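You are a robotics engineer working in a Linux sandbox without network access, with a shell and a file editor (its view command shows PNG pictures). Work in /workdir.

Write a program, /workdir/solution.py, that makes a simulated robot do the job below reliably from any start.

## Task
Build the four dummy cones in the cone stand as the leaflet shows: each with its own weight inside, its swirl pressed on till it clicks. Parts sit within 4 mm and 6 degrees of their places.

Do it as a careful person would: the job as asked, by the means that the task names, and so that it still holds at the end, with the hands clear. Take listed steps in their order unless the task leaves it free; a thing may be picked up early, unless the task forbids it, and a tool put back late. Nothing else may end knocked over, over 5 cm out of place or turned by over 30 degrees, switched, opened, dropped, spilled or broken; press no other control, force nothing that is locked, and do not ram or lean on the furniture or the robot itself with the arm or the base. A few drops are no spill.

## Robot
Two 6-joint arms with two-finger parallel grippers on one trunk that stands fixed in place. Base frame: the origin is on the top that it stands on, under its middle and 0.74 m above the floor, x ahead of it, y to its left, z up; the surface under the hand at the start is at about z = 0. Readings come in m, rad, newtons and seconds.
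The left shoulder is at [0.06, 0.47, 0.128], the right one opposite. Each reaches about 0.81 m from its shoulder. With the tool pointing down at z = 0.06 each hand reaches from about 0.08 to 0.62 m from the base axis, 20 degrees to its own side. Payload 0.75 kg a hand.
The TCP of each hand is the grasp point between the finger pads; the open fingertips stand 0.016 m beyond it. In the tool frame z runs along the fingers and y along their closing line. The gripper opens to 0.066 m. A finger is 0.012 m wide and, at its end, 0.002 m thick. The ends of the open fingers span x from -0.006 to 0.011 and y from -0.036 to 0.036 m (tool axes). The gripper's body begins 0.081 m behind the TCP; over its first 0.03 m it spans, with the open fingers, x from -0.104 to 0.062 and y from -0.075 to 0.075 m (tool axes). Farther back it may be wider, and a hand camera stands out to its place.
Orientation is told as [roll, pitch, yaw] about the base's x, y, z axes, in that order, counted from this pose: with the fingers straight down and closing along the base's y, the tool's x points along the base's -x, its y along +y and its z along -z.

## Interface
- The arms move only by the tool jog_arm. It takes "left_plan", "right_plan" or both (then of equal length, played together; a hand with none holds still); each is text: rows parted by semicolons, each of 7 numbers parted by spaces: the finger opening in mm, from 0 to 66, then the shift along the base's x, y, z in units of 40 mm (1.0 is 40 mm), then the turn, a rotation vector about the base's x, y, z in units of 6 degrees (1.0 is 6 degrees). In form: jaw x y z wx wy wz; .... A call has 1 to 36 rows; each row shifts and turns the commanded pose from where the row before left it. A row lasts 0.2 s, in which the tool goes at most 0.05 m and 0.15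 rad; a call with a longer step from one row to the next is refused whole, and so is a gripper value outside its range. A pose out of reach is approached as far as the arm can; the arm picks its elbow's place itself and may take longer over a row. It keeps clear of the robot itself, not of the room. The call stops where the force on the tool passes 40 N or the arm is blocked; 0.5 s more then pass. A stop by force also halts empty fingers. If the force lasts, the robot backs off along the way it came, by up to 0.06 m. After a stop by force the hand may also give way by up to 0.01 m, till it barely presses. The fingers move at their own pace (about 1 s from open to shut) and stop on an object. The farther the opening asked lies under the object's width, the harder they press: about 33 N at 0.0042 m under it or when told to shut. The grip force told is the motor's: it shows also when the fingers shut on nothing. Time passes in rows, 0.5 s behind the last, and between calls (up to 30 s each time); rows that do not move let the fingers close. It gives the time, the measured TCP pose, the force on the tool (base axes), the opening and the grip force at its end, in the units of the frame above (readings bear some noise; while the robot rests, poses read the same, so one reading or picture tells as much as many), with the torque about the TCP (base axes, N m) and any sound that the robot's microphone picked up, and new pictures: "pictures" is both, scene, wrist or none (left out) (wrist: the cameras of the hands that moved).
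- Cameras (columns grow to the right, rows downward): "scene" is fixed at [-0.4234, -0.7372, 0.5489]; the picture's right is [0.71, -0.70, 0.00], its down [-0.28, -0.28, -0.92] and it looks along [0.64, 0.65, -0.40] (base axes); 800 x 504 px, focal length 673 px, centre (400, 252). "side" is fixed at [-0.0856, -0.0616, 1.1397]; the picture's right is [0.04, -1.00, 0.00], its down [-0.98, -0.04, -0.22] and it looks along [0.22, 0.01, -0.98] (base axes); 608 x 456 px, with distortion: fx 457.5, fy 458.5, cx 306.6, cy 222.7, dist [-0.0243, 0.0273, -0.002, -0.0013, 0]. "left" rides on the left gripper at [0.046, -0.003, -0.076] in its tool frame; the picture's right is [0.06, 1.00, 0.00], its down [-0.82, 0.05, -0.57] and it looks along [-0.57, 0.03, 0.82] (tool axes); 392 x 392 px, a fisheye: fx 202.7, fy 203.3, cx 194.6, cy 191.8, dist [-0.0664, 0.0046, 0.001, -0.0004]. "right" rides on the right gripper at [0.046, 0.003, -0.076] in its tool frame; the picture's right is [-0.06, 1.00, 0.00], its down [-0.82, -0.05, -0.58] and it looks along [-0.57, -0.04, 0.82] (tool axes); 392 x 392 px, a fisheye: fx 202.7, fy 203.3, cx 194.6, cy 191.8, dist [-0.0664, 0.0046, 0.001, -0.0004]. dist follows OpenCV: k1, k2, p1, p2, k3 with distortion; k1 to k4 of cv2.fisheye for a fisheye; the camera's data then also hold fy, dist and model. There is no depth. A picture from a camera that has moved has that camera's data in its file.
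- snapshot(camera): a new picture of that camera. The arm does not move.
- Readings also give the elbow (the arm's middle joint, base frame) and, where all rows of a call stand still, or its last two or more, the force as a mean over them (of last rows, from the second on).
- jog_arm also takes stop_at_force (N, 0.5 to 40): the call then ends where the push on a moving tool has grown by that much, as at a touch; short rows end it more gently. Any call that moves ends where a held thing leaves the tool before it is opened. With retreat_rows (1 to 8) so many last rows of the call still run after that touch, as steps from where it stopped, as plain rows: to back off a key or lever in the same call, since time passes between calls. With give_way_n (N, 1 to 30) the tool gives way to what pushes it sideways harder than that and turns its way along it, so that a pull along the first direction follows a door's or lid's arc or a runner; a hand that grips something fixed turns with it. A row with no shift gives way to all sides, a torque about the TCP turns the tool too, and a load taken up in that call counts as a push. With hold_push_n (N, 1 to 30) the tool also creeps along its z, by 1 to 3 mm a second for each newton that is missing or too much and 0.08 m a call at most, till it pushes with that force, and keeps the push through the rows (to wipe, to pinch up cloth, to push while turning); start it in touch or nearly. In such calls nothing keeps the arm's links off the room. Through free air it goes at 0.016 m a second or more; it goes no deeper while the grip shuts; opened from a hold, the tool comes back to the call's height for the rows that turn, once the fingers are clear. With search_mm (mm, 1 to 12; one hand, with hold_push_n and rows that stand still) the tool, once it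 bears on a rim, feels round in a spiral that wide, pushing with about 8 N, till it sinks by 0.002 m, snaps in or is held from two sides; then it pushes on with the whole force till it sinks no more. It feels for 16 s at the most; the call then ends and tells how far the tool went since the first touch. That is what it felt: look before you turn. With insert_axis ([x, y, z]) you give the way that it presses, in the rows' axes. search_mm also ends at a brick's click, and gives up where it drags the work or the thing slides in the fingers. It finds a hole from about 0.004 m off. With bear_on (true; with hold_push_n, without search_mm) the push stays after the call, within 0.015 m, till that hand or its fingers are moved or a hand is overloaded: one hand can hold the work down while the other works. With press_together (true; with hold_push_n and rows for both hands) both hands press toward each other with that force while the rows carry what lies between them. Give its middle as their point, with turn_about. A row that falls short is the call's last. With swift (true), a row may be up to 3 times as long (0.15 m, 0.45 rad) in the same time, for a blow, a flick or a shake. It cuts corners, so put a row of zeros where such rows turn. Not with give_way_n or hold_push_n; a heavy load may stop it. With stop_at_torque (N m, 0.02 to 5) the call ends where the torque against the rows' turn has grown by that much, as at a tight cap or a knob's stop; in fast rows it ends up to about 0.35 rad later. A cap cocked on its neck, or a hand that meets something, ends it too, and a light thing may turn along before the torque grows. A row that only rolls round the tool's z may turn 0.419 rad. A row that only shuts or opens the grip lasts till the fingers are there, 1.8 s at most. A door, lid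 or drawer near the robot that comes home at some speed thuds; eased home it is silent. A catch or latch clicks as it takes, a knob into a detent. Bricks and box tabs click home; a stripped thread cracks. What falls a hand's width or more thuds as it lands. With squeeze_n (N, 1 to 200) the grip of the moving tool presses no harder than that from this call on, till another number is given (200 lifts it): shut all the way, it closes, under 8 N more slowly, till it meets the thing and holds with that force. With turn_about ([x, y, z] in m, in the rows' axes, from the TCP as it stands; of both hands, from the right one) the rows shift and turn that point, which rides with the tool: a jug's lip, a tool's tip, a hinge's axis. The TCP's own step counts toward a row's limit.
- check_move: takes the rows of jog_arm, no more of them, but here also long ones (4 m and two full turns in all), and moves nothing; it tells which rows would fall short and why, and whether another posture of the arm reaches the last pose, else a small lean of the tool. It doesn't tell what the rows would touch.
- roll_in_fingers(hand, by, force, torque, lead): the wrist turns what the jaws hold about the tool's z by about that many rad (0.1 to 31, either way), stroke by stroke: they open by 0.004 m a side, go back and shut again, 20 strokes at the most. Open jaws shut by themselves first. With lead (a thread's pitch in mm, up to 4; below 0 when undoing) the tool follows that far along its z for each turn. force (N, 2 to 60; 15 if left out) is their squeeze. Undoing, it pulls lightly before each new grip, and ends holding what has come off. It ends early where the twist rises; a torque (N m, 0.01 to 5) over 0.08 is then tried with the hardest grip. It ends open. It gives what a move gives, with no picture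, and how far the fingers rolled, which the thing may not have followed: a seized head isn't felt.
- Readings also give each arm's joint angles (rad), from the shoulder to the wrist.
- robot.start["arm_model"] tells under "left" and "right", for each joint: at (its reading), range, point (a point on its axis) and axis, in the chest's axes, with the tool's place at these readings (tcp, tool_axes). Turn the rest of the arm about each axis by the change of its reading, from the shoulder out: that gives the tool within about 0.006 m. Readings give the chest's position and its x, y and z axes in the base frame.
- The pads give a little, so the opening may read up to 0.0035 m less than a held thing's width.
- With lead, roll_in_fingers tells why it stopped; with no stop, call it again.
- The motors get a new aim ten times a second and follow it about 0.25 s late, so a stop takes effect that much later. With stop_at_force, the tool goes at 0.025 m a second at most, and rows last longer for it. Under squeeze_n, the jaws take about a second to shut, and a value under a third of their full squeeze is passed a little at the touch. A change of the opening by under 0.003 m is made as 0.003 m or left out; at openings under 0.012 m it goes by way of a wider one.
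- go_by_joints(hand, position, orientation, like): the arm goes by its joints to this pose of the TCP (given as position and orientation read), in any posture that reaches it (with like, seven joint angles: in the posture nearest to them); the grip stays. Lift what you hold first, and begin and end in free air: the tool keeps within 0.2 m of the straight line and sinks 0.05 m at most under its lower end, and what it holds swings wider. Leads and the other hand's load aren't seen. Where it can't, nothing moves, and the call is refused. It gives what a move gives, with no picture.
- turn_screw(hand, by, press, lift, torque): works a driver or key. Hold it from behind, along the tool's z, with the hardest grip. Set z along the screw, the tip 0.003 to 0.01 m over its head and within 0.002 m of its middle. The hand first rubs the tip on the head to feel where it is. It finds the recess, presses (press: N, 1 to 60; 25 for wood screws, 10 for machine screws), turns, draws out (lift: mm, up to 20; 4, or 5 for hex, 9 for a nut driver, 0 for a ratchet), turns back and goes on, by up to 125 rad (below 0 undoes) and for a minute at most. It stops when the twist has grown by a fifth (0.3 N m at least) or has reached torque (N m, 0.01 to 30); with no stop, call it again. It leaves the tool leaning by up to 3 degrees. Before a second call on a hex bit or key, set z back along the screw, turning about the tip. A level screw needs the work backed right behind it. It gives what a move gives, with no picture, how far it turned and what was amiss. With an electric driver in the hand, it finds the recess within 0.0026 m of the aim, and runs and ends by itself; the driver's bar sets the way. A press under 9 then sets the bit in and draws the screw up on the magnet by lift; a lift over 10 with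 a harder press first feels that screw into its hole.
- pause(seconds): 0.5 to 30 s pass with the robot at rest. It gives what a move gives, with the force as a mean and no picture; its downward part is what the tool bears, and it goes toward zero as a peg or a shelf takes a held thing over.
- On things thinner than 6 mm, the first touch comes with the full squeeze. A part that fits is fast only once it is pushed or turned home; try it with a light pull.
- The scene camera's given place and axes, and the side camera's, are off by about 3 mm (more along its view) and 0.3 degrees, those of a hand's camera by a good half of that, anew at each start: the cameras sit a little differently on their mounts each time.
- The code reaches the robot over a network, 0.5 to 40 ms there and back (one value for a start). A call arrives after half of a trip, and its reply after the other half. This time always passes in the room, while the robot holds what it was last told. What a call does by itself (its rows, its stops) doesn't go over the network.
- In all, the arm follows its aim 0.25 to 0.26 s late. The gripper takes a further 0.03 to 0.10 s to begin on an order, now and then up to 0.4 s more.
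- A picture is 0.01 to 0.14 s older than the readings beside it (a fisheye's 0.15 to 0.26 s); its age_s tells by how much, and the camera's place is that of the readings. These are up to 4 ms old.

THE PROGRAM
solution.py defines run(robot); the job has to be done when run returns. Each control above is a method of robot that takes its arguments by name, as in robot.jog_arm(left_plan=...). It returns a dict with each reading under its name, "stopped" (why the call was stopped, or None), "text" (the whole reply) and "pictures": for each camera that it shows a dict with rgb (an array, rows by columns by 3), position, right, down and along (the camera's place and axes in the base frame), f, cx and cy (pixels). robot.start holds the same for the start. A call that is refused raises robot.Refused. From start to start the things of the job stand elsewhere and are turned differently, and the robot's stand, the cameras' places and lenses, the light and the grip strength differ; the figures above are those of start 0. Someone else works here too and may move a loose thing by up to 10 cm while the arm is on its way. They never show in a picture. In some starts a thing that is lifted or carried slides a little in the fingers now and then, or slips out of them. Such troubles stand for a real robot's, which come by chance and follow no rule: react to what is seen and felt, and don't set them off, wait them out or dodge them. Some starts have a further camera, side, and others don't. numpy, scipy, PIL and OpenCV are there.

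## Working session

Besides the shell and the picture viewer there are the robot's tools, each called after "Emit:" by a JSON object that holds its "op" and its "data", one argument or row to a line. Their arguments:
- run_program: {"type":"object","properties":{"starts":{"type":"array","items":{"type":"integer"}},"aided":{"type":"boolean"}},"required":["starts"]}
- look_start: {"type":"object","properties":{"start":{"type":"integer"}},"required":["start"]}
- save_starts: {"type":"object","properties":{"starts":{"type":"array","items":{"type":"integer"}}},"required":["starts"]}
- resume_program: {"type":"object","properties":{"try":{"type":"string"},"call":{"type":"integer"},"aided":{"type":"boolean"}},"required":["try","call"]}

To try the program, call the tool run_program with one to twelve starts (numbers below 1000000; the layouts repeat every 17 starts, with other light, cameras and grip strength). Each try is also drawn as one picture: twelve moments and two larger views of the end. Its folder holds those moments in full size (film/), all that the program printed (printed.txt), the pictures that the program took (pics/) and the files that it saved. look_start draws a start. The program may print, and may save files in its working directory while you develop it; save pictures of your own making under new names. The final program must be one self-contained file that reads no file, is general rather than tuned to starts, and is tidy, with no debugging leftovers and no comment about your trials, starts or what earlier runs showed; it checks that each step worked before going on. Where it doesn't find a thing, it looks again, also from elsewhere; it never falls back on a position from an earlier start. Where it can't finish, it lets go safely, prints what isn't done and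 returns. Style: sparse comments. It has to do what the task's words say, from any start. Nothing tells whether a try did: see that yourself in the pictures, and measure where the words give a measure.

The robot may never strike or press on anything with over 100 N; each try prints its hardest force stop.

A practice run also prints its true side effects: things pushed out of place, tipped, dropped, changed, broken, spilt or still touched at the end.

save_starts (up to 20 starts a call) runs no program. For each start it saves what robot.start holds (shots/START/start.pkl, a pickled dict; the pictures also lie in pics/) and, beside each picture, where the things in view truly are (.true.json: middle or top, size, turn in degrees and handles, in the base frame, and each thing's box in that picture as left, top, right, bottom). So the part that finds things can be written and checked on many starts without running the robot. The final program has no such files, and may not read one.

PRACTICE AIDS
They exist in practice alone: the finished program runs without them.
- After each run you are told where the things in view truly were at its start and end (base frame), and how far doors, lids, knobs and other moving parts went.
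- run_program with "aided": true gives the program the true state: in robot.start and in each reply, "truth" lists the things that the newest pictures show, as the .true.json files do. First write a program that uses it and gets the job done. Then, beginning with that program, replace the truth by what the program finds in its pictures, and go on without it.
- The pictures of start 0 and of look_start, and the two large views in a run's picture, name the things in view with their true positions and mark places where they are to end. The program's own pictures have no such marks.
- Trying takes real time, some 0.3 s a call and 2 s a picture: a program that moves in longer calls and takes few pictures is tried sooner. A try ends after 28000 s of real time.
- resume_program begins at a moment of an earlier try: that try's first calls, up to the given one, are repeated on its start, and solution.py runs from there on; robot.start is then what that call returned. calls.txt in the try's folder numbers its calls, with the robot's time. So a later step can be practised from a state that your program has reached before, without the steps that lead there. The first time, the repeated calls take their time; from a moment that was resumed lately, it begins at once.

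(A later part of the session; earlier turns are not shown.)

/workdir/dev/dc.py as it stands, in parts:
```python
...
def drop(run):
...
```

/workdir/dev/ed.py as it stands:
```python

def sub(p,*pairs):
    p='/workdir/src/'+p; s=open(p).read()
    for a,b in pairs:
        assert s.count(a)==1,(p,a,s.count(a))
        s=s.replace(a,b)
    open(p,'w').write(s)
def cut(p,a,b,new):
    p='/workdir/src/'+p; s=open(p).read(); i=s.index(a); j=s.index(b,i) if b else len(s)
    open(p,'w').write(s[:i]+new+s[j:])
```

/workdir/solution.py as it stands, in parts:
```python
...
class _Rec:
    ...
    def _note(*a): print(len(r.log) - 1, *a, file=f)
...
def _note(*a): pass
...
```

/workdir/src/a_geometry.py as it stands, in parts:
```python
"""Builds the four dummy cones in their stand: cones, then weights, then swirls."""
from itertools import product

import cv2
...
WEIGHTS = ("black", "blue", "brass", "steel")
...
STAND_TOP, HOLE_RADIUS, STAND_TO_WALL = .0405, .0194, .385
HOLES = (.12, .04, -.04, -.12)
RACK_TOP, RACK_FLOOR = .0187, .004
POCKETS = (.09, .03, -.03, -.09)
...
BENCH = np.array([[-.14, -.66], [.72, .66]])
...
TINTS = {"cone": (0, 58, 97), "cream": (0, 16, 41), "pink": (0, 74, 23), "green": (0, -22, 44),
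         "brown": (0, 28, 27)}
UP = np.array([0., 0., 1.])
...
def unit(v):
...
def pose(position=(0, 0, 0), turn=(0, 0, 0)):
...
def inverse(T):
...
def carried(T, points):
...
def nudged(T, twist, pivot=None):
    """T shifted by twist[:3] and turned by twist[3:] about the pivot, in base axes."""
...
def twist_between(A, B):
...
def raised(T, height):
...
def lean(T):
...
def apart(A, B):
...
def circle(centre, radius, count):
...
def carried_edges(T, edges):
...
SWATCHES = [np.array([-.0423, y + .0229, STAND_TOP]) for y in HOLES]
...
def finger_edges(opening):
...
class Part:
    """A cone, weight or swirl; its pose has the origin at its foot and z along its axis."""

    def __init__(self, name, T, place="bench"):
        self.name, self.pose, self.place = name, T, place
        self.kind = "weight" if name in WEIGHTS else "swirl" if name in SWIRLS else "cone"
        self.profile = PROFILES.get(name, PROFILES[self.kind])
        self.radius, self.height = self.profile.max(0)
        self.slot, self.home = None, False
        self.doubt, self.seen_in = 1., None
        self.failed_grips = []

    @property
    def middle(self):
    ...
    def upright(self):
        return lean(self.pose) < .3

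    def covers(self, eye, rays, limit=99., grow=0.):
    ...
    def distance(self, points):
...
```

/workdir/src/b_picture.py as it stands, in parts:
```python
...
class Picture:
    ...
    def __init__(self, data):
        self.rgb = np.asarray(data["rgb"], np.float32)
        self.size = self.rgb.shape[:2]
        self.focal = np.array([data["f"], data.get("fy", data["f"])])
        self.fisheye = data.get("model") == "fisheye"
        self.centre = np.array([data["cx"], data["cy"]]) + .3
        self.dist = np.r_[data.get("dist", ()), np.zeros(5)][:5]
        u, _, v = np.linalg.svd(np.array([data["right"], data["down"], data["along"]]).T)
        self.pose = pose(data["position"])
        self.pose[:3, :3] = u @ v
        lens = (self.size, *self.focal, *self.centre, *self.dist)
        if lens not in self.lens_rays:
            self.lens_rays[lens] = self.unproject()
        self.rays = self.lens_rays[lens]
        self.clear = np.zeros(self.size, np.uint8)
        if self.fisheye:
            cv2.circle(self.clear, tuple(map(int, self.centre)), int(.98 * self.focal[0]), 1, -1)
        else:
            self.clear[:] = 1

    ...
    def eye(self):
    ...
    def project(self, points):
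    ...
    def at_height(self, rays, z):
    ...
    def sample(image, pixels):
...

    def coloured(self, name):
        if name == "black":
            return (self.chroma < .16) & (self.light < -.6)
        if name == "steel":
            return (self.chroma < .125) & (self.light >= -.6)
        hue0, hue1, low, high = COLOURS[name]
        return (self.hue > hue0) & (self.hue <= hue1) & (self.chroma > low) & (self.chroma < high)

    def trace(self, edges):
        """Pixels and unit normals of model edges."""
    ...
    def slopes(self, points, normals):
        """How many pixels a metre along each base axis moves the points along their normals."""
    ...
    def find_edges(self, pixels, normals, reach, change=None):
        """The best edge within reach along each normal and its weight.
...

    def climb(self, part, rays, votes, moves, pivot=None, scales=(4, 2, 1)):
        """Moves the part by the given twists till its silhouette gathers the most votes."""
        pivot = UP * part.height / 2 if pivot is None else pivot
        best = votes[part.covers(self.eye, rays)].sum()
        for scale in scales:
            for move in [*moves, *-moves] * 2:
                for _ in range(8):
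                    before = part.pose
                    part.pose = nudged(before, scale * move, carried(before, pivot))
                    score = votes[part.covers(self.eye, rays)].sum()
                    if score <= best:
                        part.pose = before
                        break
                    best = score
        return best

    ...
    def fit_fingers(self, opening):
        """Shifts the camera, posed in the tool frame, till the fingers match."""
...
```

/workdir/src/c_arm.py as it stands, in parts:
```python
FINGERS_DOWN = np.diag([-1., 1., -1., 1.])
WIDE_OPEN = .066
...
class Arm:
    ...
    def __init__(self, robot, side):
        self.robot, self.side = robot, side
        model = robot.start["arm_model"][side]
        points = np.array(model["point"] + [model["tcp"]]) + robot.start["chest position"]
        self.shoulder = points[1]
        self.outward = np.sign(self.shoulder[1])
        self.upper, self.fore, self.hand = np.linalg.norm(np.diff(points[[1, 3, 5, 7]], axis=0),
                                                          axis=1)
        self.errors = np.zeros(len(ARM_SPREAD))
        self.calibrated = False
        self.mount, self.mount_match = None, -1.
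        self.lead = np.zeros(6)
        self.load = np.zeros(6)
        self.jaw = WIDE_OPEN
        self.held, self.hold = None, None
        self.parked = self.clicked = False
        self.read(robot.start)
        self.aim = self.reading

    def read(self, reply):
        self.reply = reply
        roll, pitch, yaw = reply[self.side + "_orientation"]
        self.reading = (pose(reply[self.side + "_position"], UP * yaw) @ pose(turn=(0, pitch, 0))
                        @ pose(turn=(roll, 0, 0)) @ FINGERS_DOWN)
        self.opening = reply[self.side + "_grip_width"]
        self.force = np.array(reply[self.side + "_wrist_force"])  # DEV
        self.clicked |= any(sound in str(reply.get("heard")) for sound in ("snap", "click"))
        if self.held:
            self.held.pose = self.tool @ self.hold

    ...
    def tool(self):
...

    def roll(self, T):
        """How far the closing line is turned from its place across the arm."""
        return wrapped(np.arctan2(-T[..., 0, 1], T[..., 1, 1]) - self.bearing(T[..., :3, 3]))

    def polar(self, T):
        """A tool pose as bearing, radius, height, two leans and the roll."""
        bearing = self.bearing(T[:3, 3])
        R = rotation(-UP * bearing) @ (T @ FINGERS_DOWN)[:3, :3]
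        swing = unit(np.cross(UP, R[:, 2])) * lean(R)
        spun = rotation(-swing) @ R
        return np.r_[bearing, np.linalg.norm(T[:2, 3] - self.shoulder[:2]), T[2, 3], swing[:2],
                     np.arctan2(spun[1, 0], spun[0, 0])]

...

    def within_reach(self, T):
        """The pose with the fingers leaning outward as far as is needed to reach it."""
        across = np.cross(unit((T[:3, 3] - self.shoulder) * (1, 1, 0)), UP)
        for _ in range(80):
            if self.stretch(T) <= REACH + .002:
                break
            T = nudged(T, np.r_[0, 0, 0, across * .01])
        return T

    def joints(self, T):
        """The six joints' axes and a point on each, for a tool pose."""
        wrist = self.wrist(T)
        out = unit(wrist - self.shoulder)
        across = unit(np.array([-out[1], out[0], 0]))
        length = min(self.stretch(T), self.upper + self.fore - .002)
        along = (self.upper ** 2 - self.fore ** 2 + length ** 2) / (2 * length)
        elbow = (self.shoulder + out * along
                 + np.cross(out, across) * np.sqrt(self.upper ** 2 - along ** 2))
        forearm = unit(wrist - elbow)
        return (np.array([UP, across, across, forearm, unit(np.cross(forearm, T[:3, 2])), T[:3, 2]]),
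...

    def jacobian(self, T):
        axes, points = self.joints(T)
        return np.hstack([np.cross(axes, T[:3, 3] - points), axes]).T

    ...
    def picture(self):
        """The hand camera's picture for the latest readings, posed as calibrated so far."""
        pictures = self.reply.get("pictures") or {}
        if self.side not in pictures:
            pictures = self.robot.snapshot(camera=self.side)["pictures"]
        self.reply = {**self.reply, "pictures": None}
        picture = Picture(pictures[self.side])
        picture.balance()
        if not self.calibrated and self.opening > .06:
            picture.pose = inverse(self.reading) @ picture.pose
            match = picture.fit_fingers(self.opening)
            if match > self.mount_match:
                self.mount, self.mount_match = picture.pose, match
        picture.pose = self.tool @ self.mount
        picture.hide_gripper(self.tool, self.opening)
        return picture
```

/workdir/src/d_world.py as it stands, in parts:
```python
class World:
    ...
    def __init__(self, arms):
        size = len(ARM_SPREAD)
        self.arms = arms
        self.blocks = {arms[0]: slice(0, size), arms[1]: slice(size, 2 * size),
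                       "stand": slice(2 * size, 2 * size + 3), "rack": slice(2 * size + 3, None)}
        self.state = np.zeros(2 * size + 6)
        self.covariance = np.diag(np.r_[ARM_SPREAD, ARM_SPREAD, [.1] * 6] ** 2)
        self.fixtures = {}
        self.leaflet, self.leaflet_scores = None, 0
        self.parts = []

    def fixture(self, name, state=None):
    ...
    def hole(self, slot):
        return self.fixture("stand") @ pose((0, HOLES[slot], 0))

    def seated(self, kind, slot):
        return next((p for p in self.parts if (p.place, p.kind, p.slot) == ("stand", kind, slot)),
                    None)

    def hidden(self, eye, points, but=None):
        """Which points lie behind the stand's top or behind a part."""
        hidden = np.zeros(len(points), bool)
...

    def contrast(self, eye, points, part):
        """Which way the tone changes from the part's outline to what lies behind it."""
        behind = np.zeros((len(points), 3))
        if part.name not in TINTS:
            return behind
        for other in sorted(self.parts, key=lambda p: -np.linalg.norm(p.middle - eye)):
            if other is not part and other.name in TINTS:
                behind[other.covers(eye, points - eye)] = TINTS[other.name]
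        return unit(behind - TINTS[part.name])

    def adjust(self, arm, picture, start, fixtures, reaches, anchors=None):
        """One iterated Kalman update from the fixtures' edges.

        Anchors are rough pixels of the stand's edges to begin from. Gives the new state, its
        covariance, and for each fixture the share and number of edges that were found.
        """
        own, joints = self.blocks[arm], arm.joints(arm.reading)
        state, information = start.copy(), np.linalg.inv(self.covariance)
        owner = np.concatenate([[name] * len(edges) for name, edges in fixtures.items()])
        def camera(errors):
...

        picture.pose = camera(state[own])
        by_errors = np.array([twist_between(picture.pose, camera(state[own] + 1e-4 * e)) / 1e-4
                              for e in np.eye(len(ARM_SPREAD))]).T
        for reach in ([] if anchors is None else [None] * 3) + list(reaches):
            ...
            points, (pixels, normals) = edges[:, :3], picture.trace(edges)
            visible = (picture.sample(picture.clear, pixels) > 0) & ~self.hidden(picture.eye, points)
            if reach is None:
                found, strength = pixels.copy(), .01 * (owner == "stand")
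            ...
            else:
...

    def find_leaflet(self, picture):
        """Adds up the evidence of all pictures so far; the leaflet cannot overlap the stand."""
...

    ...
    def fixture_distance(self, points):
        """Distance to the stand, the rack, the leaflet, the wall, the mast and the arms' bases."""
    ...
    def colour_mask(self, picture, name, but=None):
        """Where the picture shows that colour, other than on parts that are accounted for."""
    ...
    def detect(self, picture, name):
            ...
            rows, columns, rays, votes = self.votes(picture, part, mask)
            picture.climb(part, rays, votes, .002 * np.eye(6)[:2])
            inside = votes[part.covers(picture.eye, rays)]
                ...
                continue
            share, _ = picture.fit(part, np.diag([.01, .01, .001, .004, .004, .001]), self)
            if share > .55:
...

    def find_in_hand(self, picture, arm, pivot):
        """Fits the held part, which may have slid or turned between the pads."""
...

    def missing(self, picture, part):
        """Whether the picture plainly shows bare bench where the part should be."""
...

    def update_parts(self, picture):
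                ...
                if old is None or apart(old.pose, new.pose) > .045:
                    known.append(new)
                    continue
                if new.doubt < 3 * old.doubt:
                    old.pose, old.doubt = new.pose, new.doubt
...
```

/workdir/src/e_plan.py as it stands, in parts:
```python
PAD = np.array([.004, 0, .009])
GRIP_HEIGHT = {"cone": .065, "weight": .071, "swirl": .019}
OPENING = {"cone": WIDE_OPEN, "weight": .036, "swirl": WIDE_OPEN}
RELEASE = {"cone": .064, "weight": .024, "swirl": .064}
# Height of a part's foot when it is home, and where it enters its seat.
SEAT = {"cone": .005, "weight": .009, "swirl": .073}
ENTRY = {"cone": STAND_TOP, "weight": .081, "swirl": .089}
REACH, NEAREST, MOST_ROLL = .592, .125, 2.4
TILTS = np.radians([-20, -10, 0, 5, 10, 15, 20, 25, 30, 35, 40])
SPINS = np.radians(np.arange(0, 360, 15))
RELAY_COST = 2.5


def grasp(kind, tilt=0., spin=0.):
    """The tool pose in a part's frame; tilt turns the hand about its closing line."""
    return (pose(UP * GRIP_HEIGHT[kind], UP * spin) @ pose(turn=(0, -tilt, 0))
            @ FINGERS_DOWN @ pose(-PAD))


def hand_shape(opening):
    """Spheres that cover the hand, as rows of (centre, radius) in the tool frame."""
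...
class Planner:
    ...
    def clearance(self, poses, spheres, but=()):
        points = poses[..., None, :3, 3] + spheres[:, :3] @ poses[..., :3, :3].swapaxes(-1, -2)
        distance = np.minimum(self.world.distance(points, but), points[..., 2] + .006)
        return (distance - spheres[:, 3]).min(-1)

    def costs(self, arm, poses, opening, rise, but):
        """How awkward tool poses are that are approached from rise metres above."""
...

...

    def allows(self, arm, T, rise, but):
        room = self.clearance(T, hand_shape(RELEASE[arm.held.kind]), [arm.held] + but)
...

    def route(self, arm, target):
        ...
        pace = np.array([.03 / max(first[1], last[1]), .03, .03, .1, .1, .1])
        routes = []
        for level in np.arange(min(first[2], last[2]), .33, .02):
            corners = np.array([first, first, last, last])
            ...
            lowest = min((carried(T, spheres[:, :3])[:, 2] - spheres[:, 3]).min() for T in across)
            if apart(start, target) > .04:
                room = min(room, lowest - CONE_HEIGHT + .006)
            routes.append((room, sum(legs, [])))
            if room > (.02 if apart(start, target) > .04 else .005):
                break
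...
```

View /workdir/v/a.png

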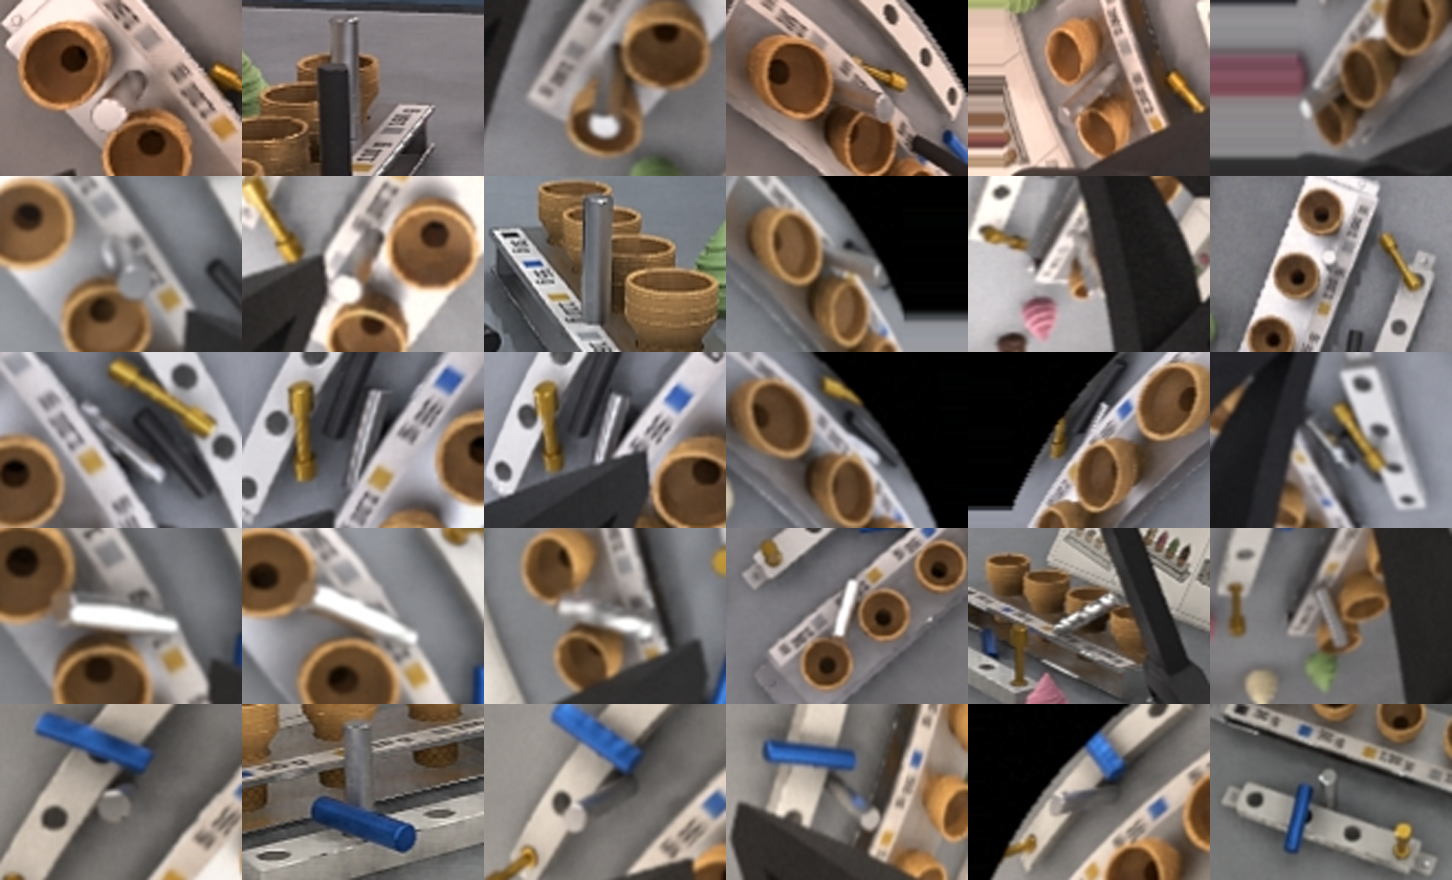

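```bash
cd /workdir && cp -r src src_v1 && cd dev && cat > e2.py <<'E'
from ed import *
import os
sub('a_geometry.py',
("from itertools import product\n","from collections import namedtuple\nfrom itertools import product\n"),
('''    """A cone, weight or swirl; its pose has the origin at its foot and z along its axis."""
''','''    """A cone, weight or swirl; its pose has the origin at its foot and z along its axis.

    Its place is "bench" (standing), "rack", "stand", "hand" or "astray" (anywhere else).
    """
'''),
("        self.failed_grips = []\n","        self.failed_grips, self.legs = [], 0\n"),
('''        return lean(self.pose) < .3
''','''        return lean(self.pose) < .15

    @property
    def frame(self):
        return pose(self.pose[:3, 3]) if self.upright else self.pose

    def resting(self, slant):
        """The pose in which it leans by slant and just touches the bench near the origin."""
        sine, cosine = np.sin(slant), np.cos(slant)
        lowest = min(0, (self.profile @ (-abs(sine), cosine)).min())
        return pose((-sine * self.height / 2, 0, -lowest), (0, slant, 0))
'''))
cut('b_picture.py','    def climb(self, part','','''    def texture(self, part):
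        """The fine detail of the picture, and where it shows the inside of the part's outline."""
        rows, columns, rays = self.around(part.middle, .06, 6000)
        inside = part.covers(self.eye, rays, grow=-.003)
        inside &= cv2.erode(self.clear, np.ones((11, 11)))[rows, columns] > 0
        fine, coarse = (cv2.GaussianBlur(self.light, (0, 0), sigma) for sigma in (.7, 2.5))
        return fine - coarse, (rows[inside], columns[inside])

    def align(self, edges, spread, reaches, dark=None):
        """Shifts the camera till the edges match; dark holds a point on each one's dark side."""
        points, start, change = edges[:, :3], self.eye.copy(), None
        for reach in reaches:
            pixels, normals = self.trace(edges)
            if dark is not None:
                outward = np.sign(((pixels - self.project(dark)) * normals).sum(1))
                change = np.outer(outward, (.1, 0, 0))
            found, strength = self.find_edges(pixels, normals, reach, change)
            error, J = ((found - pixels) * normals).sum(1), -self.slopes(points, normals)
            step = np.zeros(3)
            for _ in range(5):
                weight = strength / (1 + ((error - J @ step) * 3 / reach) ** 2)
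                step = np.linalg.solve(J.T @ (J * weight[:, None]) + np.eye(3) / spread ** 2,
                                       J.T @ (weight * error) - (self.eye - start) / spread ** 2)
            self.pose = pose(step) @ self.pose
        return np.mean((strength > 0) & (abs(error - J @ step) < 1))


def gathered(part, views):
    """The votes within the part's silhouettes; views are rows of (eye, rays, votes)."""
    return sum(votes[part.covers(eye, rays)].sum() for eye, rays, votes in views)


def climb(part, views, moves, scales=(4, 2, 1)):
    """Moves the part by the given twists till its silhouettes gather the most votes."""
    best = gathered(part, views)
    for scale in scales:
        for move in [*moves, *-moves] * 2:
            for _ in range(8):
                before = part.pose
                part.pose = nudged(before, scale * move, part.middle)
                score = gathered(part, views)
                if score <= best:
                    part.pose = before
                    break
                best = score
    return best
''')
sub('c_arm.py',
("            match = picture.fit_fingers(self.opening)\n","""            edges = finger_edges(self.opening)
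            inside = edges[:, :3] * (0, 1, 0) + (.004, 0, -.01)
            match = picture.align(edges, .003, (14, 8, 4, 2, 2), inside)
"""),
("        self.held, self.hold = None, None\n","        self.held = self.hold = self.texture = None\n"),
('''        self.force = np.array(reply[self.side + "_wrist_force"])  # DEV''','''        self.force = np.array(reply[self.side + "_wrist_force"])'''))
cut('c_arm.py','    def roll(self, T)','    def polar(self','''    def across(self, T):
        return unit(np.cross(UP, self.wrist(T) - self.shoulder))

    def forearm(self, T):
        out = unit(self.wrist(T) - self.shoulder)
        length = np.clip(self.stretch(T), .05, self.upper + self.fore - .002)[..., None]
        cosine = (self.fore ** 2 - self.upper ** 2 + length ** 2) / (2 * length * self.fore)
        return out * cosine - np.cross(out, self.across(T)) * np.sqrt(1 - cosine ** 2)

    def bend(self, T):
        """The fingers' direction along the forearm, and square to it on the lower side."""
        forearm, fingers = self.forearm(T), T[..., :3, 2]
        return (fingers * forearm).sum(-1), (fingers * np.cross(self.across(T), forearm)).sum(-1)

    def roll(self, T):
        """The angle of the last joint."""
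        hinge = np.cross(self.forearm(T), T[..., :3, 2])
        return np.arctan2((hinge * T[..., :3, 0]).sum(-1), (hinge * T[..., :3, 1]).sum(-1))

''')
cut('c_arm.py','    def within_reach(self','    def jacobian(self','''    def within_reach(self, T):
        """The pose with the fingers leaning outward or inward as far as is needed to reach it."""
        across = np.cross(unit((T[:3, 3] - self.shoulder) * (1, 1, 0)), UP)
        for _ in range(80):
            along, below = self.bend(T)
            outward = self.stretch(T) > REACH + .002 or along < -.53
            if not outward and below > .15:
                break
            T = nudged(T, np.r_[0, 0, 0, across * (.01 if outward else -.01)])
        return T

    def joints(self, T):
        """The six joints' axes and a point on each, for a tool pose."""
        wrist, across, forearm, fingers = self.wrist(T), self.across(T), self.forearm(T), T[:3, 2]
        elbow = wrist - self.fore * forearm
        return (np.array([UP, across, across, forearm, unit(np.cross(forearm, fingers)), fingers]),
                np.array([self.shoulder, self.shoulder, elbow, wrist, wrist, wrist]))

''')
sub('d_world.py',
("        self.parts = []\n","        self.parts, self.dropped = [], set()\n"),
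('''        return self.fixture("stand") @ pose((0, HOLES[slot], 0))
''','''        return self.fixture("stand") @ pose((0, HOLES[slot], 0))

    def seat(self, kind, slot):
        return pose(self.hole(slot)[:3, 3] + UP * SEAT[kind])

    def in_slot(self, slot):
        return [p for p in self.parts if p.place == "stand" and p.slot == slot]
'''),
('''            visible = (picture.sample(picture.clear, pixels) > 0) & ~self.hidden(picture.eye, points)
''','''            visible = ((picture.sample(picture.clear, pixels) > 0)
                       & (unit(picture.eye - points)[:, 2] > .2) & ~self.hidden(picture.eye, points))
'''),
("            picture.climb(part, rays, votes, .002 * np.eye(6)[:2])","            climb(part, [(picture.eye, rays, votes)], .002 * np.eye(6)[:2])"),
("picture.fit(part, np.diag([.01, .01, .001, .004, .004, .001]), self)","self.fit([picture], part, np.diag([.01, .01, .001, .004, .004, .001]))"),
('''                    known.append(new)
                    continue
''','''                    known += [] if name in self.dropped else [new]
                    continue
'''),
('''    def find_leaflet(self''','''    def locate_fixed_camera(self, picture):
        edges = np.vstack([carried_edges(self.fixture(name), model)
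                           for name, model in self.fixtures.items()])
        given, edges = picture.pose, edges[~self.hidden(picture.eye, edges[:, :3])]
        match = picture.align(edges, .005, (5, 4, 3, 2, 2))
        _note('fixed', round(match, 2), (picture.eye - given[:3, 3]) * 1e3)  # DEV
        if match < .5:
            picture.pose = given

    def find_leaflet(self'''))
cut('d_world.py','    def seated(self','    def contrast(self','''    def under_stand(self, eye, points):
        """Which points lie behind the stand's top."""
        share = (STAND_TOP - eye[2]) / np.minimum(points[..., 2:] - eye[2], -1e-6)
        local = carried(inverse(self.fixture("stand")), eye + share * (points - eye))
        return ((share[..., 0] < .98) & (abs(local[..., 0] + .0105) < .0475)
                & (abs(local[..., 1]) < .168) & ("stand" in self.fixtures))

    def hidden(self, eye, points, but=None):
        hidden = self.under_stand(eye, points)
        for part in self.parts:
            if part is not but:
                hidden |= part.covers(eye, points - eye, .98, .0015)
        return hidden

''')
sub('d_world.py',('''    def adjust(self, arm''','''    def match(self, picture, part, reach):
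        """For each visible edge of the part a row of (point, slopes, error, strength)."""
        edges, outline = part.edges(picture.eye)
        if len(edges):
            pixels, normals = picture.trace(edges)
            keep = picture.sample(picture.clear, pixels) > 0
            keep &= ~self.hidden(picture.eye, edges[:, :3], part)
        if not len(edges) or not keep.any():
            return np.zeros((0, 8))
        points, pixels, normals = edges[keep, :3], pixels[keep], normals[keep]
        outward = np.sign(((pixels - picture.project(part.middle)) * normals).sum(1))
        change = (outward * outline[keep])[:, None] * self.contrast(picture.eye, points, part)
        found, strength = picture.find_edges(pixels, normals, reach, change)
        error = ((found - pixels) * normals).sum(1)
        return np.c_[points, picture.slopes(points, normals), error, strength]

    def fit(self, pictures, part, spread, pivot=None, prior=None, reaches=(5, 3, 2, 2)):
        """Fits the part to its edges; the columns of spread are the prior's one-sigma twists.

        Gives the share of the visible edges that were found, and how many those are.
        """
        pivot = pose(UP * (part.height / 2 if pivot is None else pivot))
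        prior = (part.pose if prior is None else prior) @ pivot
        stiffness = np.linalg.inv(spread @ spread.T)
        for reach in reaches:
            matches = np.vstack([self.match(picture, part, reach) for picture in pictures])
            if len(matches) < 8:
                return 0., 0
            points, slopes, (error, strength) = matches[:, :3], matches[:, 3:6], matches[:, 6:].T
            centre = (part.pose @ pivot)[:3, 3]
            J = np.hstack([slopes, np.cross(points - centre, slopes)])
            drift, step = twist_between(prior, part.pose @ pivot), np.zeros(6)
            for _ in range(4):
                weight = strength / (1 + ((error - J @ step) * 3 / reach) ** 2) * (2 / reach) ** 2
                step = np.linalg.solve(J.T @ (J * weight[:, None]) + stiffness,
                                       J.T @ (weight * error) - stiffness @ drift)
            part.pose = nudged(part.pose, step, centre)
        good = (strength > 0) & (abs(error - J @ step) < (1.6 if part.kind == "swirl" else 1))
        return good.mean(), good.sum()

    def adjust(self, arm'''))
cut('d_world.py','    def find_in_hand(self','    def missing(self','''    def refit(self, picture, part, close, wide, twists, pivot):
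        """Fits a part close to where it was; if that is poor, also from each of the twists."""
        prior, mask = part.pose, picture.coloured(part.name)
        view = picture.eye, *self.votes(picture, part, mask)[2:]

        def rated(share, count):
            filled = gathered(part, [view]) if part.name in TINTS else 1
            return share * count * max(filled, 1) ** 2, share, part.pose

        best = rated(*self.fit([picture], part, close, pivot))
        _note('inhand' if part.place == 'hand' else 'refit', round(best[1], 2))  # DEV
        if best[1] < .75:
            fits = [(1.25 * best[0], *best[1:])]
            for twist in twists:
                part.pose = nudged(prior, twist, carried(prior, UP * pivot))
                fits.append(rated(*self.fit([picture], part, wide, pivot, prior, (7, 5, 3, 2, 2))))
            best = max(fits, key=lambda fit: fit[0])
        part.pose = best[2]
        return best[1]

    def find_in_hand(self, picture, arm, just_gripped):
        """Fits the held part, which may have slid or turned between the pads."""
        axes = np.kron(np.eye(2), arm.tool[:3, :3])
        slides = [axes @ (x, 0, 0, 0, turn, 0) - np.r_[UP * drop, 0, 0, 0] for x, drop, turn
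                  in product((-.005, 0, .005), (-.005, 0, .005, .011, .018), (-.2, 0, .2))]
        return self.refit(picture, arm.held, axes * (.002, .0005, .002, .005, .03, .005),
                          axes * (.006, .0005, .008, .01, .15, .01),
                          [] if just_gripped else slides, GRIP_HEIGHT[arm.held.kind]) > .45

    def find_again(self, picture, part):
        """Fits a part that sits in the rack or the stand, or is astray."""
        astray = part.place == "astray"
        turn = .01 if part.upright else .04
        spread = np.diag([.002, .002, .002 if astray else .0005, turn, turn, turn])
        shifts = [np.r_[picture.pose[:3, :2] @ shift, 0, 0, 0]
                  for shift in product((-.005, 0, .005), repeat=2) if astray]
        return self.refit(picture, part, spread, 2 * spread, shifts, part.height / 2)

''')
sub('e_plan.py',
("TILTS = np.radians([-20, -10, 0, 5, 10, 15, 20, 25, 30, 35, 40])\n","TILTS = np.radians([-20, -10, 0, 5, 10, 15, 20, 25, 30, 35, 40])\nALL_TILTS = np.radians(np.arange(-130, 131, 5))\n"),
("RELAY_COST = 2.5\n",'''RELAY_COST = 2.5
# Leans at which a fallen part may be let go, with their costs: it rights itself, or it lies.
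SLANTS = {"cone": {0: 0, .17: 1.5, 1.38: 14}, "weight": {0: 0, 1.57: 14},
          "swirl": {0: 0, .2: .5, .38: 2, 2.04: 14}}

# One carry of a part: into its slot, or to a spot of the bench for another grip.
Leg = namedtuple("Leg", "cost arm part frame tilt spin slot spot slant")
'''),
('''    return (pose(UP * GRIP_HEIGHT[kind], UP * spin) @ pose(turn=(0, -tilt, 0))
            @ FINGERS_DOWN @ pose(-PAD))
''','''    shallow = .004 * np.clip(tilt / .7, -1, 1) ** 3 * (kind == "weight")
    return (pose(UP * GRIP_HEIGHT[kind], UP * spin) @ pose((-shallow, 0, 0), (0, -tilt, 0))
            @ FINGERS_DOWN @ pose(-PAD))


def opening_for(part):
    if part.kind != "weight":
        return WIDE_OPEN
    return .036 if part.place == "rack" else .028
'''),
('OPENING = {"cone": WIDE_OPEN, "weight": .036, "swirl": WIDE_OPEN}\n',''),
('''        distance = np.minimum(self.world.distance(points, but), points[..., 2] + .006)
        return (distance - spheres[:, 3]).min(-1)
''','''        height = points[..., 2] * np.where(spheres[:, 3], 1, 3)  # fingertips may go near the bench
        return (np.minimum(self.world.distance(points, but), height) - spheres[:, 3]).min(-1)
'''),
("            if apart(start, target) > .04:\n","            if far:\n"),
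("(.02 if apart(start, target) > .04 else .005)","(.02 if far else .005)"),
("        routes = []\n","        far = apart(start, target) > .04 or np.linalg.norm((last - first)[3:]) > .5\n        routes = []\n"))
cut('e_plan.py','    def costs(self','    def allows(self','''    def costs(self, arm, poses, opening, rise, but, least_room=.001):
        """How awkward tool poses are that are approached from rise metres above."""
        stretch = np.maximum(arm.stretch(poses), arm.stretch(raised(poses, rise)))
        radius = np.linalg.norm((arm.wrist(poses) - arm.shoulder)[..., :2], axis=-1)
        roll, (along, below), skew = arm.roll(poses), arm.bend(poses), poses[..., 2, 1]
        usable = ((stretch < REACH) & (radius > NEAREST) & (abs(roll) < MOST_ROLL) & (along > -.42)
                  & (below > .25) & (abs(skew) < .55) & (poses[..., 2, 2] < -.3))
        room, chosen = np.full(usable.shape, -1.), poses[usable]
        room[usable] = np.minimum(
            self.clearance(chosen, hand_shape(opening), but),
            self.world.distance(arm.wrist(chosen) - .1 * arm.forearm(chosen)) - .04)
        cost = (6 * (1 + poses[..., 2, 2]) + .15 * roll ** 2 + 6 * skew ** 2
                + (np.maximum(stretch - .56, 0) / .03) ** 2 + (np.maximum(.5 - below, 0) / .2) ** 2
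                + (np.maximum(.014 - room, 0) / .006) ** 2)
        return np.where(room > least_room, cost, np.inf)

    def best_spins(self, arm, frame, grips, *limits):
        """For each grip the cheapest spin about the frame's z, and its cost."""
        spins = np.array([pose(turn=UP * spin) for spin in SPINS])
        costs = self.costs(arm, frame @ spins @ grips[:, None], *limits)
        return SPINS[costs.argmin(1)], costs.min(1)

    def with_(self, part):
        return self.world.in_slot(part.slot) if part.place == "stand" else [part]

    def free_spots(self, part, arms, count=8):
        """Places on the bench with room around them, handy for these arms."""
        xs, ys = np.meshgrid(np.arange(.08, .5, .02), np.arange(-.44, .45, .02))
        spots = np.c_[xs.ravel(), ys.ravel(), np.zeros(xs.size)]
        room = np.minimum(*(self.world.distance(spots + UP * z, [part]) for z in (.002, .06)))
        far = np.max([np.linalg.norm(spots - arm.shoulder, axis=1) for arm in arms], 0)
        rank = np.where(room > .042, abs(far - .4) - np.minimum(room, .16 / len(arms)), np.inf)
        best = []
        while len(best) < count and np.isfinite(rank.min()):
            best.append(spots[rank.argmin()])
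            rank[np.linalg.norm(spots - best[-1], axis=1) < .1 / len(arms)] = np.inf
        return [pose(spot) for spot in best]

    def ends_standing(self, part, slot, grips):
        """Where a standing part may go next, as (arm, cost of each grip, spot, slant)."""
        kind, arms = part.kind, self.world.arms
        seat, rise = self.world.seat(kind, slot), ENTRY[kind] - SEAT[kind] + .012
        places = {arm: self.best_spins(arm, seat, grips, RELEASE[kind], rise,
                                       [part] + self.world.in_slot(slot))[1] for arm in arms}
        yield from ((arm, places[arm], None, 0) for arm in arms)
        for spot in self.free_spots(part, arms):
            there = {arm: self.best_spins(arm, spot, grips, opening_for(part), .04, [part])[1]
                     for arm in arms}
            rest = RELAY_COST + min((there[arm] + places[arm]).min() for arm in arms)
            yield from ((arm, there[arm] + rest, spot, 0) for arm in arms)

    def ends_fallen(self, part, grips):
        for arm in self.world.arms:
            for spot in self.free_spots(part, [arm], 4):
                for slant, rest in SLANTS[part.kind].items():
                    for slant in {slant, -slant}:
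                        there = self.best_spins(arm, spot, part.resting(slant) @ grips,
                                                opening_for(part), .04, [part])[1]
                        yield arm, there + rest + RELAY_COST, spot, slant

    def plan(self, part, slot):
        """The next leg of a part's way to a slot, or None."""
        tilts, frames = TILTS if part.upright else ALL_TILTS, [part.frame]
        if part.kind == "weight" and not part.upright:
            frames.append(part.pose @ pose(UP * part.height, (np.pi, 0, 0)))
        grips = np.array([grasp(part.kind, tilt) for tilt in tilts])
        limits = opening_for(part), .04, self.with_(part), -.003 if part.place == "astray" else .001
        picks = {arm: [(frame, *self.best_spins(arm, frame, grips, *limits)) for frame in frames]
                 for arm in self.world.arms}
        best = None
        for arm, ends, spot, slant in (self.ends_standing(part, slot, grips) if part.upright
                                       else self.ends_fallen(part, grips)):
            if spot is not None and best and best.cost < RELAY_COST:
                break
            tried = sum(.5 + np.exp(-((tilts - tilt) / .1) ** 2)
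                        for hand, tilt in part.failed_grips if hand is arm)
            for frame, spins, costs in picks[arm]:
                total = costs + ends + tried
                k = total.argmin()
                if total[k] < (best.cost if best else np.inf):
                    best = Leg(total[k], arm, part, frame, tilts[k], spins[k], slot, spot, slant)
        return best

    def put_pose(self, arm, place, slant, rise, but):
        """The best pose for setting the held part down at a place, or None."""
        part = arm.held
        grip = part.resting(slant) @ inverse(arm.hold)
        (spin,), (cost,) = self.best_spins(arm, place, grip[None], RELEASE[part.kind], rise,
                                           [part] + but, -.003)
        _note('put cost', cost)  # DEV
        return place @ pose(turn=UP * spin) @ part.resting(slant) if np.isfinite(cost) else None

''')
open('/workdir/src/dd_hunt.py','w').write('''

class Hunt:
    """Gathers from many pictures where a lost part lies, and how."""

    HEIGHTS = (.009, .022, .036, .05, .066, .085, .1, .118)

    def __init__(self, world, name):
        self.world, self.name = world, name
        xs = np.arange(-.5, STAND_TO_WALL, .006) + world.fixture("stand")[0, 3]
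        z, x, y = np.meshgrid(self.HEIGHTS, xs, np.arange(*BENCH[:, 1], .006), indexing="ij")
        self.points = np.stack([x, y, z], -1).reshape(-1, y.shape[-1], 3)
        self.votes = np.where(world.distance(self.points) > .002, -2 * self.points[..., 2], -99)
        self.evidence = {}

    def steel_mask(self, picture, rays):
        """Steel mirrors the grey around it: it shows as a change, or as streaks on the bench."""
        if picture.fisheye:
            shade = np.clip(picture.light * 100 + 128, 0, 255).astype(np.uint8)
            odd = cv2.absdiff(shade, cv2.medianBlur(shade, 41)) > 13
            track = [picture.at_height(rays[odd], z) for z in (0, .018, .04, .08)]
            odd[odd] = self.world.fixture_distance(np.array(track)).min(0) > .004
        else:
            odd = picture.changed
        odd = (odd & (picture.chroma < .2) & (picture.light > -1.1)).astype(np.uint8)
        return cv2.morphologyEx(odd, cv2.MORPH_CLOSE, np.ones((7, 7) if picture.fisheye else (3, 3)))

    def weigh(self, picture):
        """Per pixel: 1 where it may show the part, -1 where it plainly does not, else 0."""
        world, rays = self.world, picture.rays @ picture.pose[:3, :3].T
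        steel = self.name == "steel"
        mask = self.steel_mask(picture, rays) > 0 if steel else picture.coloured(self.name)
        bare = (picture.light > -.6) & (picture.chroma < .11) & ~mask
        if self.name == "cone":
            mask = world.colour_mask(picture, "cone") > 0
        rays = rays[mask]
        known = np.zeros(len(rays), bool)
        for part in world.parts:
            if part.name == self.name or self.name not in ("blue", "green", "pink"):
                known |= part.covers(picture.eye, rays, grow=.004)
        pockets = carried(world.fixture("rack"), [(0, y, RACK_TOP) for y in POCKETS])
        for mark in *carried(world.fixture("stand"), SWATCHES), *pockets[:4 * (self.name == "black")]:
            known |= np.linalg.norm(picture.at_height(rays, mark[2]) - mark, axis=1) < .012
        mask[mask] = ~known
        mask = cv2.morphologyEx(mask.astype(np.uint8), cv2.MORPH_OPEN, np.ones((3, 3)))
        return ((mask - bare * (.3 if steel else 1.)) * picture.clear).astype(np.float32)

    def add(self, picture):
        evidence = self.evidence[picture] = self.weigh(picture)
        votes = picture.sample(cv2.blur(evidence, (5, 5)), picture.project(self.points))
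        hits, size = np.argwhere(votes > 0)[:30000].T, .025 if self.name in WEIGHTS else .055
        if hits.size:
            ring = self.points[tuple(hits)][:, None] + circle((0, 0, 0), size, 8)[:, :3] @ picture.pose[:3, :3].T
            around = (picture.sample(evidence, picture.project(ring)) > 0).mean(1)
            votes[tuple(hits)] *= np.clip(2 - 4 * around, 0, 1)
        self.votes += votes * ~self.world.under_stand(picture.eye, self.points)

    def lead(self):
        """The likeliest place, if there is any."""
        best = np.unravel_index(self.votes.argmax(), self.votes.shape)
        _note('lead', self.name, self.points[best] * 1e3, self.votes[best])  # DEV
        return self.points[best] if self.votes[best] > .7 else None

    def dismiss(self, point):
        self.votes[np.linalg.norm(self.points - point, axis=-1) < .03] -= 3

    def in_a_seat(self, pictures):
        """The part, if it has dropped into a hole of the stand or back into the rack."""
        world, part = self.world, Part(self.name, pose())
        seats = [(world.seat(part.kind, slot), "stand", slot) for slot in range(4)]
        if part.kind == "weight":
            seats += [(world.fixture("rack") @ pose((0, y, RACK_FLOOR)), "rack", None)
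                      for y in POCKETS]
        for seat, part.place, part.slot in seats:
            if all(p.kind != part.kind or apart(p.pose, seat) > .015 for p in world.parts):
                part.pose = seat
                share, count = world.fit(pictures, part, np.diag([.001] * 3 + [.01] * 3),
                                         reaches=(3, 2, 2))
                error, part.pose = twist_between(seat, part.pose), seat
                _note('seat', part.place, part.slot, round(share, 2), count, error[:3] * 1e3)  # DEV
                if share > .66 and count > 25 and np.linalg.norm(error[:3]) < .004:
                    return part

    def locate(self, point, pictures):
        """The part, if these hand pictures show it near the point."""
        part, views = Part(self.name, pose(), "astray"), []
        for picture, evidence in self.evidence.items():
            if picture in pictures or not picture.fisheye:
                rows, columns, rays = picture.around(point, .085, 3000)
                votes = evidence[rows, columns]
                there = picture.at_height(rays, point[2])
                keep = (votes != 0) & ~self.world.under_stand(picture.eye, there) | (votes > 0)
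                views.append((picture.eye, rays[keep], votes[keep] / max(len(rays), 1500)))
        moves, starts = np.diag([.002] * 3 + [.05] * 3), []
        for slant, yaw in [(0, 0), (np.pi, 0), *product((1., 1.7), np.arange(6) * np.pi / 3)]:
            part.pose = pose(point, UP * yaw) @ pose(turn=(0, slant, 0)) @ pose(-UP * part.height / 2)
            starts.append((climb(part, views, moves, (5, 2)), part.pose))
        fits = []
        for _, part.pose in sorted(starts, key=lambda start: -start[0])[:5]:
            climb(part, views, moves, (2, 1, .5))
            share, count = self.world.fit(pictures, part, np.diag([.004] * 3 + [.1] * 3))
            fits.append((share * gathered(part, views), share, count, part.pose))
        score, share, count, part.pose = max(fits, key=lambda fit: fit[0])
        area = gathered(part, [(eye, rays, abs(votes)) for eye, rays, votes in views])
        if part.kind == "weight" and lean(part.pose) > np.pi / 2:
            part.pose = part.pose @ pose(UP * part.height, (np.pi, 0, 0))
        gap = part.pose[2, 3] - part.resting(lean(part.pose))[2, 3]
        _note('locate', self.name, part.middle * 1e3, 'lean', round(np.degrees(lean(part.pose))), 'share %.2f n %d fill %.2f gap %.1f' % (share, count, score / max(share * area, 1e-9), gap * 1e3))  # DEV
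        if share < .5 or count < 30 or score <= .4 * share * area or gap < -.008:
            return None
        if part.upright and gap < .004 and part.kind != "weight":
            part.pose, part.place, part.doubt = pose(part.middle * (1, 1, 0)), "bench", .004
        return part
''')
sub('b_picture.py',("        self.clear = np.zeros(self.size, np.uint8)\n","        self.clear, self.changed = np.zeros(self.size, np.uint8), np.zeros(self.size, bool)\n"),
('''    def coloured(self, name):''','''    def compare(self, earlier):
        """Marks where the brightness has changed since an earlier picture of this camera."""
        change = self.light - earlier.light
        self.changed = abs(change - np.median(change)) > .1

    def coloured(self, name):'''))
E
python3 e2.py; cd ..; ls src; bash dev/build.sh; LC_ALL=C ls src; grep -n "^class " solution.py
```

```text
a_geometry.py
b_picture.py
c_arm.py
d_world.py
dd_hunt.py
e_plan.py
f_job.py
a_geometry.py
b_picture.py
c_arm.py
d_world.py
dd_hunt.py
e_plan.py
f_job.py
42:class Setback(Exception):
176:class Part:
260:class Picture:
532:class Arm:
742:class World:
1134:class Hunt:
1289:class Planner:
1435:class Job:
1770:class _Rec:
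```

```bash
cd /workdir/dev; cat > t11.py <<'E'
from dc import *; import time
for run in sys.argv[1:]:
    D,W,P=drop(run); t=time.time(); print('==',run)
    sol._note=lambda *a: print('   ',*a) if a[0] in os.environ.get('N','locate').split() else None
    for p in P:
        if not p.fisheye: W.locate_fixed_camera(p)
    for _,name in D['drops']:
        H=Hunt(W,name); kind=Part(name,pose()).kind
        for p in P: H.add(p)
        near=lambda c:sorted([p for p in P if p.fisheye and p.sample(p.clear,p.project(c))[0]],key=lambda p:np.linalg.norm(p.eye-c))[:3]
        part=H.in_a_seat([p for p in P if p.fisheye and np.linalg.norm(p.eye-W.fixture('stand')[:3,3])<.42])
        for k in range(3):
            if part: break
            c=H.lead()
            if c is None: break
            if near(c): part=H.locate(c,near(c))
            else: print('    unseen',c*1e3)
            H.dismiss(c)
        if part:
            W.parts.append(part); x=min((x for x in D['truth'] if x['name'].endswith(kind)),key=lambda x:np.linalg.norm(part.middle-x['centre']))
            print(' ',name,part.place,'err',(part.middle-x['centre'])*1e3,round(np.degrees(lean(part.pose))),x.get('tilt'))
        else: print(' ',name,'NOT FOUND')
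    print('  t',round(time.time()-t))
E
sed -i 's/^from dc import \*; import time/from dc import *; import time,os/' t11.py
(OMP_NUM_THREADS=1 N="locate fixed" python3 t11.py 012_start5 012_start6 012_start8 014_start8 > ../v/o1 2>&1 &  OMP_NUM_THREADS=1 python3 t11.py 013_start4 013_start5 013_start6 013_start8 > ../v/o2 2>&1; wait); cat ../v/o1 ../v/o2 | sed 's/  */ /g'
```

```text
== 012_start5
 fixed 0.87 [-1.2 3.5 -6.7]
 fixed 0.92 [ 4. 1.4 -1.3]
 locate cone [395.8 214.9 25.2] lean 79 share 0.98 n 311 fill 1.00 gap 2.0
 cone astray err [1.8 1.9 2.2] 79 79
 locate cone [217.6 134. 22.9] lean 80 share 0.96 n 271 fill 1.00 gap -0.8
 cone astray err [ 2.6 1. -0.1] 80 80
 locate cone [ 73.8 127.7 22.6] lean 79 share 0.99 n 311 fill 1.00 gap -0.6
 cone astray err [ 1.8 0.7 -0.4] 79 79
 locate cone [ 204.8 -211.3 22.5] lean 79 share 0.91 n 171 fill 0.99 gap -0.5
 cone astray err [ 0.8 1.7 -0.5] 79 79
 t 9
== 012_start6
 fixed 0.8 [ 2.5 -2.6 -1.2]
 fixed 0.93 [ 5.6 -1.8 0. ]
 locate cone [405.6 162. 24.2] lean 79 share 0.95 n 263 fill 1.00 gap 0.9
 cone astray err [ 2.6 -2. 1.2] 79 79
 locate cone [145.6 257.6 22.4] lean 80 share 0.95 n 249 fill 0.97 gap -1.3
 cone astray err [ 4.6 1.6 -0.6] 80 79
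 locate cone [275.1 318.6 37.6] lean 0 share 1.00 n 302 fill 0.98 gap 0.1
 cone bench err [ 4.1 0.6 -0.5] 0 0
 locate cone [-24.2 147.4 21.8] lean 81 share 0.98 n 191 fill 1.00 gap -2.3
 cone astray err [ 3.8 1.4 -1.2] 81 79
 t 9
== 012_start8
 fixed 0.86 [-2.4 -5.2 -5.2]
 fixed 0.87 [ 1.4 -6.8 0.8]
 cone stand err [ 3.7 -6.6 -0.5] 0 0
 locate cone [402.5 334. 40.2] lean 180 share 1.00 n 187 fill 0.99 gap 2.5
 cone astray err [ 5.5 -6. 2.2] 180 180
 locate cone [304.4 237.4 26.5] lean 78 share 0.92 n 167 fill 0.97 gap 3.3
 cone astray err [ 5.4 -5.6 3.5] 78 79
 cone NOT FOUND
 t 6
== 014_start8
 fixed 0.76 [-4.9 -3.9 -4. ]
 fixed 0.94 [ 0.9 -7.9 2.6]
 locate cream [ 572. -321.2 22.2] lean 116 share 0.99 n 192 fill 0.95 gap 0.8
 cream astray err [-1. -8.2 0.2] 116 117
 locate green [483.3 -39.5 23.5] lean 112 share 0.92 n 111 fill 1.00 gap 1.4
 green astray err [ 3.3 -7.5 1.5] 112 117
 locate brown [ 366.9 -178.9 35. ] lean 3 share 0.99 n 192 fill 0.97 gap -1.2
 brown bench err [ 1.9 -5.9 0. ] 0 0
 locate pink [307.2 46. 22.7] lean 116 share 0.95 n 206 fill 0.97 gap 1.4
 pink astray err [ 3.2 -5. 0.7] 116 117
 t 10
== 013_start4
 locate brass [230.9 -53.9 20.3] lean 71 share 0.70 n 131 fill 1.00 gap -0.9
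 brass astray err [-2.1 0.1 -0.7] 71 109
 locate steel [241.6 81.8 7.6] lean 89 share 0.95 n 128 fill 0.98 gap -1.6
 steel astray err [-2.4 0.8 -1.4] 89 90
 locate blue [124.8 201.3 8.2] lean 90 share 0.97 n 121 fill 1.00 gap -0.7
 blue astray err [-2.2 0.3 -0.8] 90 90
 locate black [ 63.2 378.8 126.8] lean 48 share 0.24 n 35 fill 0.99 gap 94.2
 locate black [ 61.6 374.9 128.8] lean 49 share 0.22 n 29 fill 0.99 gap 96.5
 locate black [ 63.9 -382.6 125.5] lean 36 share 0.25 n 37 fill 0.96 gap 88.8
 black NOT FOUND
 t 11
== 013_start5
 locate brass [229.2 -24.8 20.5] lean 70 share 0.78 n 163 fill 0.97 gap -1.2
 brass astray err [ 1.2 0.2 -1.5] 70 70
 locate blue [ 63.5 217.3 7.7] lean 88 share 0.99 n 136 fill 1.00 gap -2.2
 blue astray err [ 1.5 1.3 -1.3] 88 90
 locate steel [253.7 26.6 53.9] lean 87 share 0.50 n 73 fill 0.81 gap 43.3
 steel astray err [13.7 7.6 44.9] 87 90
 locate black [234.4 10.9 19.4] lean 87 share 0.58 n 38 fill 0.52 gap 8.2
 black astray err [-5.6 -8.1 10.4] 87 90
 t 10
== 013_start6
 brass rack err [ 0.8 1.1 -0.4] 0 0
 locate blue [211.8 46.4 10.2] lean 83 share 0.80 n 66 fill 0.96 gap -3.1
 blue astray err [2.8 1.4 1.2] 83 90
 locate black [ 114. -411.1 108.2] lean 79 share 0.24 n 26 fill 0.90 gap 92.1
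 locate black [148.7 408.1 146.9] lean 43 share 0.35 n 45 fill 0.97 gap 112.3
 locate black [-170.3 127.9 0.4] lean 80 share 1.00 n 46 fill 0.55 gap -15.0
 black NOT FOUND
 locate steel [193.7 13.4 26.3] lean 61 share 0.31 n 41 fill 0.45 gap -0.5
 locate steel [192. -25.9 33.4] lean 69 share 0.40 n 55 fill 0.23 gap 11.1
 locate steel [196.6 10.8 33.6] lean 80 share 0.37 n 47 fill 0.34 gap 18.2
 steel NOT FOUND
 t 11
== 013_start8
 brass rack err [ 2.8 -4.9 -0.4] 0 0
 locate steel [471.9 191.6 12.1] lean 82 share 0.87 n 92 fill 0.94 gap -2.1
 steel astray err [ 3.9 -6.4 3.1] 82 90
 locate blue [250.8 77.6 28.6] lean 89 share 0.89 n 119 fill 0.96 gap 19.0
 blue astray err [ 3.8 -4.4 -0.4] 89 90
 locate black [ 8.3 -9.3 57.1] lean 82 share 0.47 n 65 fill 0.96 gap 43.2
 locate black [ 228.1 -674.5 98.3] lean 79 share 0.32 n 29 fill 0.80 gap 82.2
 locate black [ 197.9 -663.4 72.2] lean 38 share 0.53 n 54 fill 0.78 gap 35.9
 black astray err [ -57.1 -623.4 28.2] 38 0
 t 10
```

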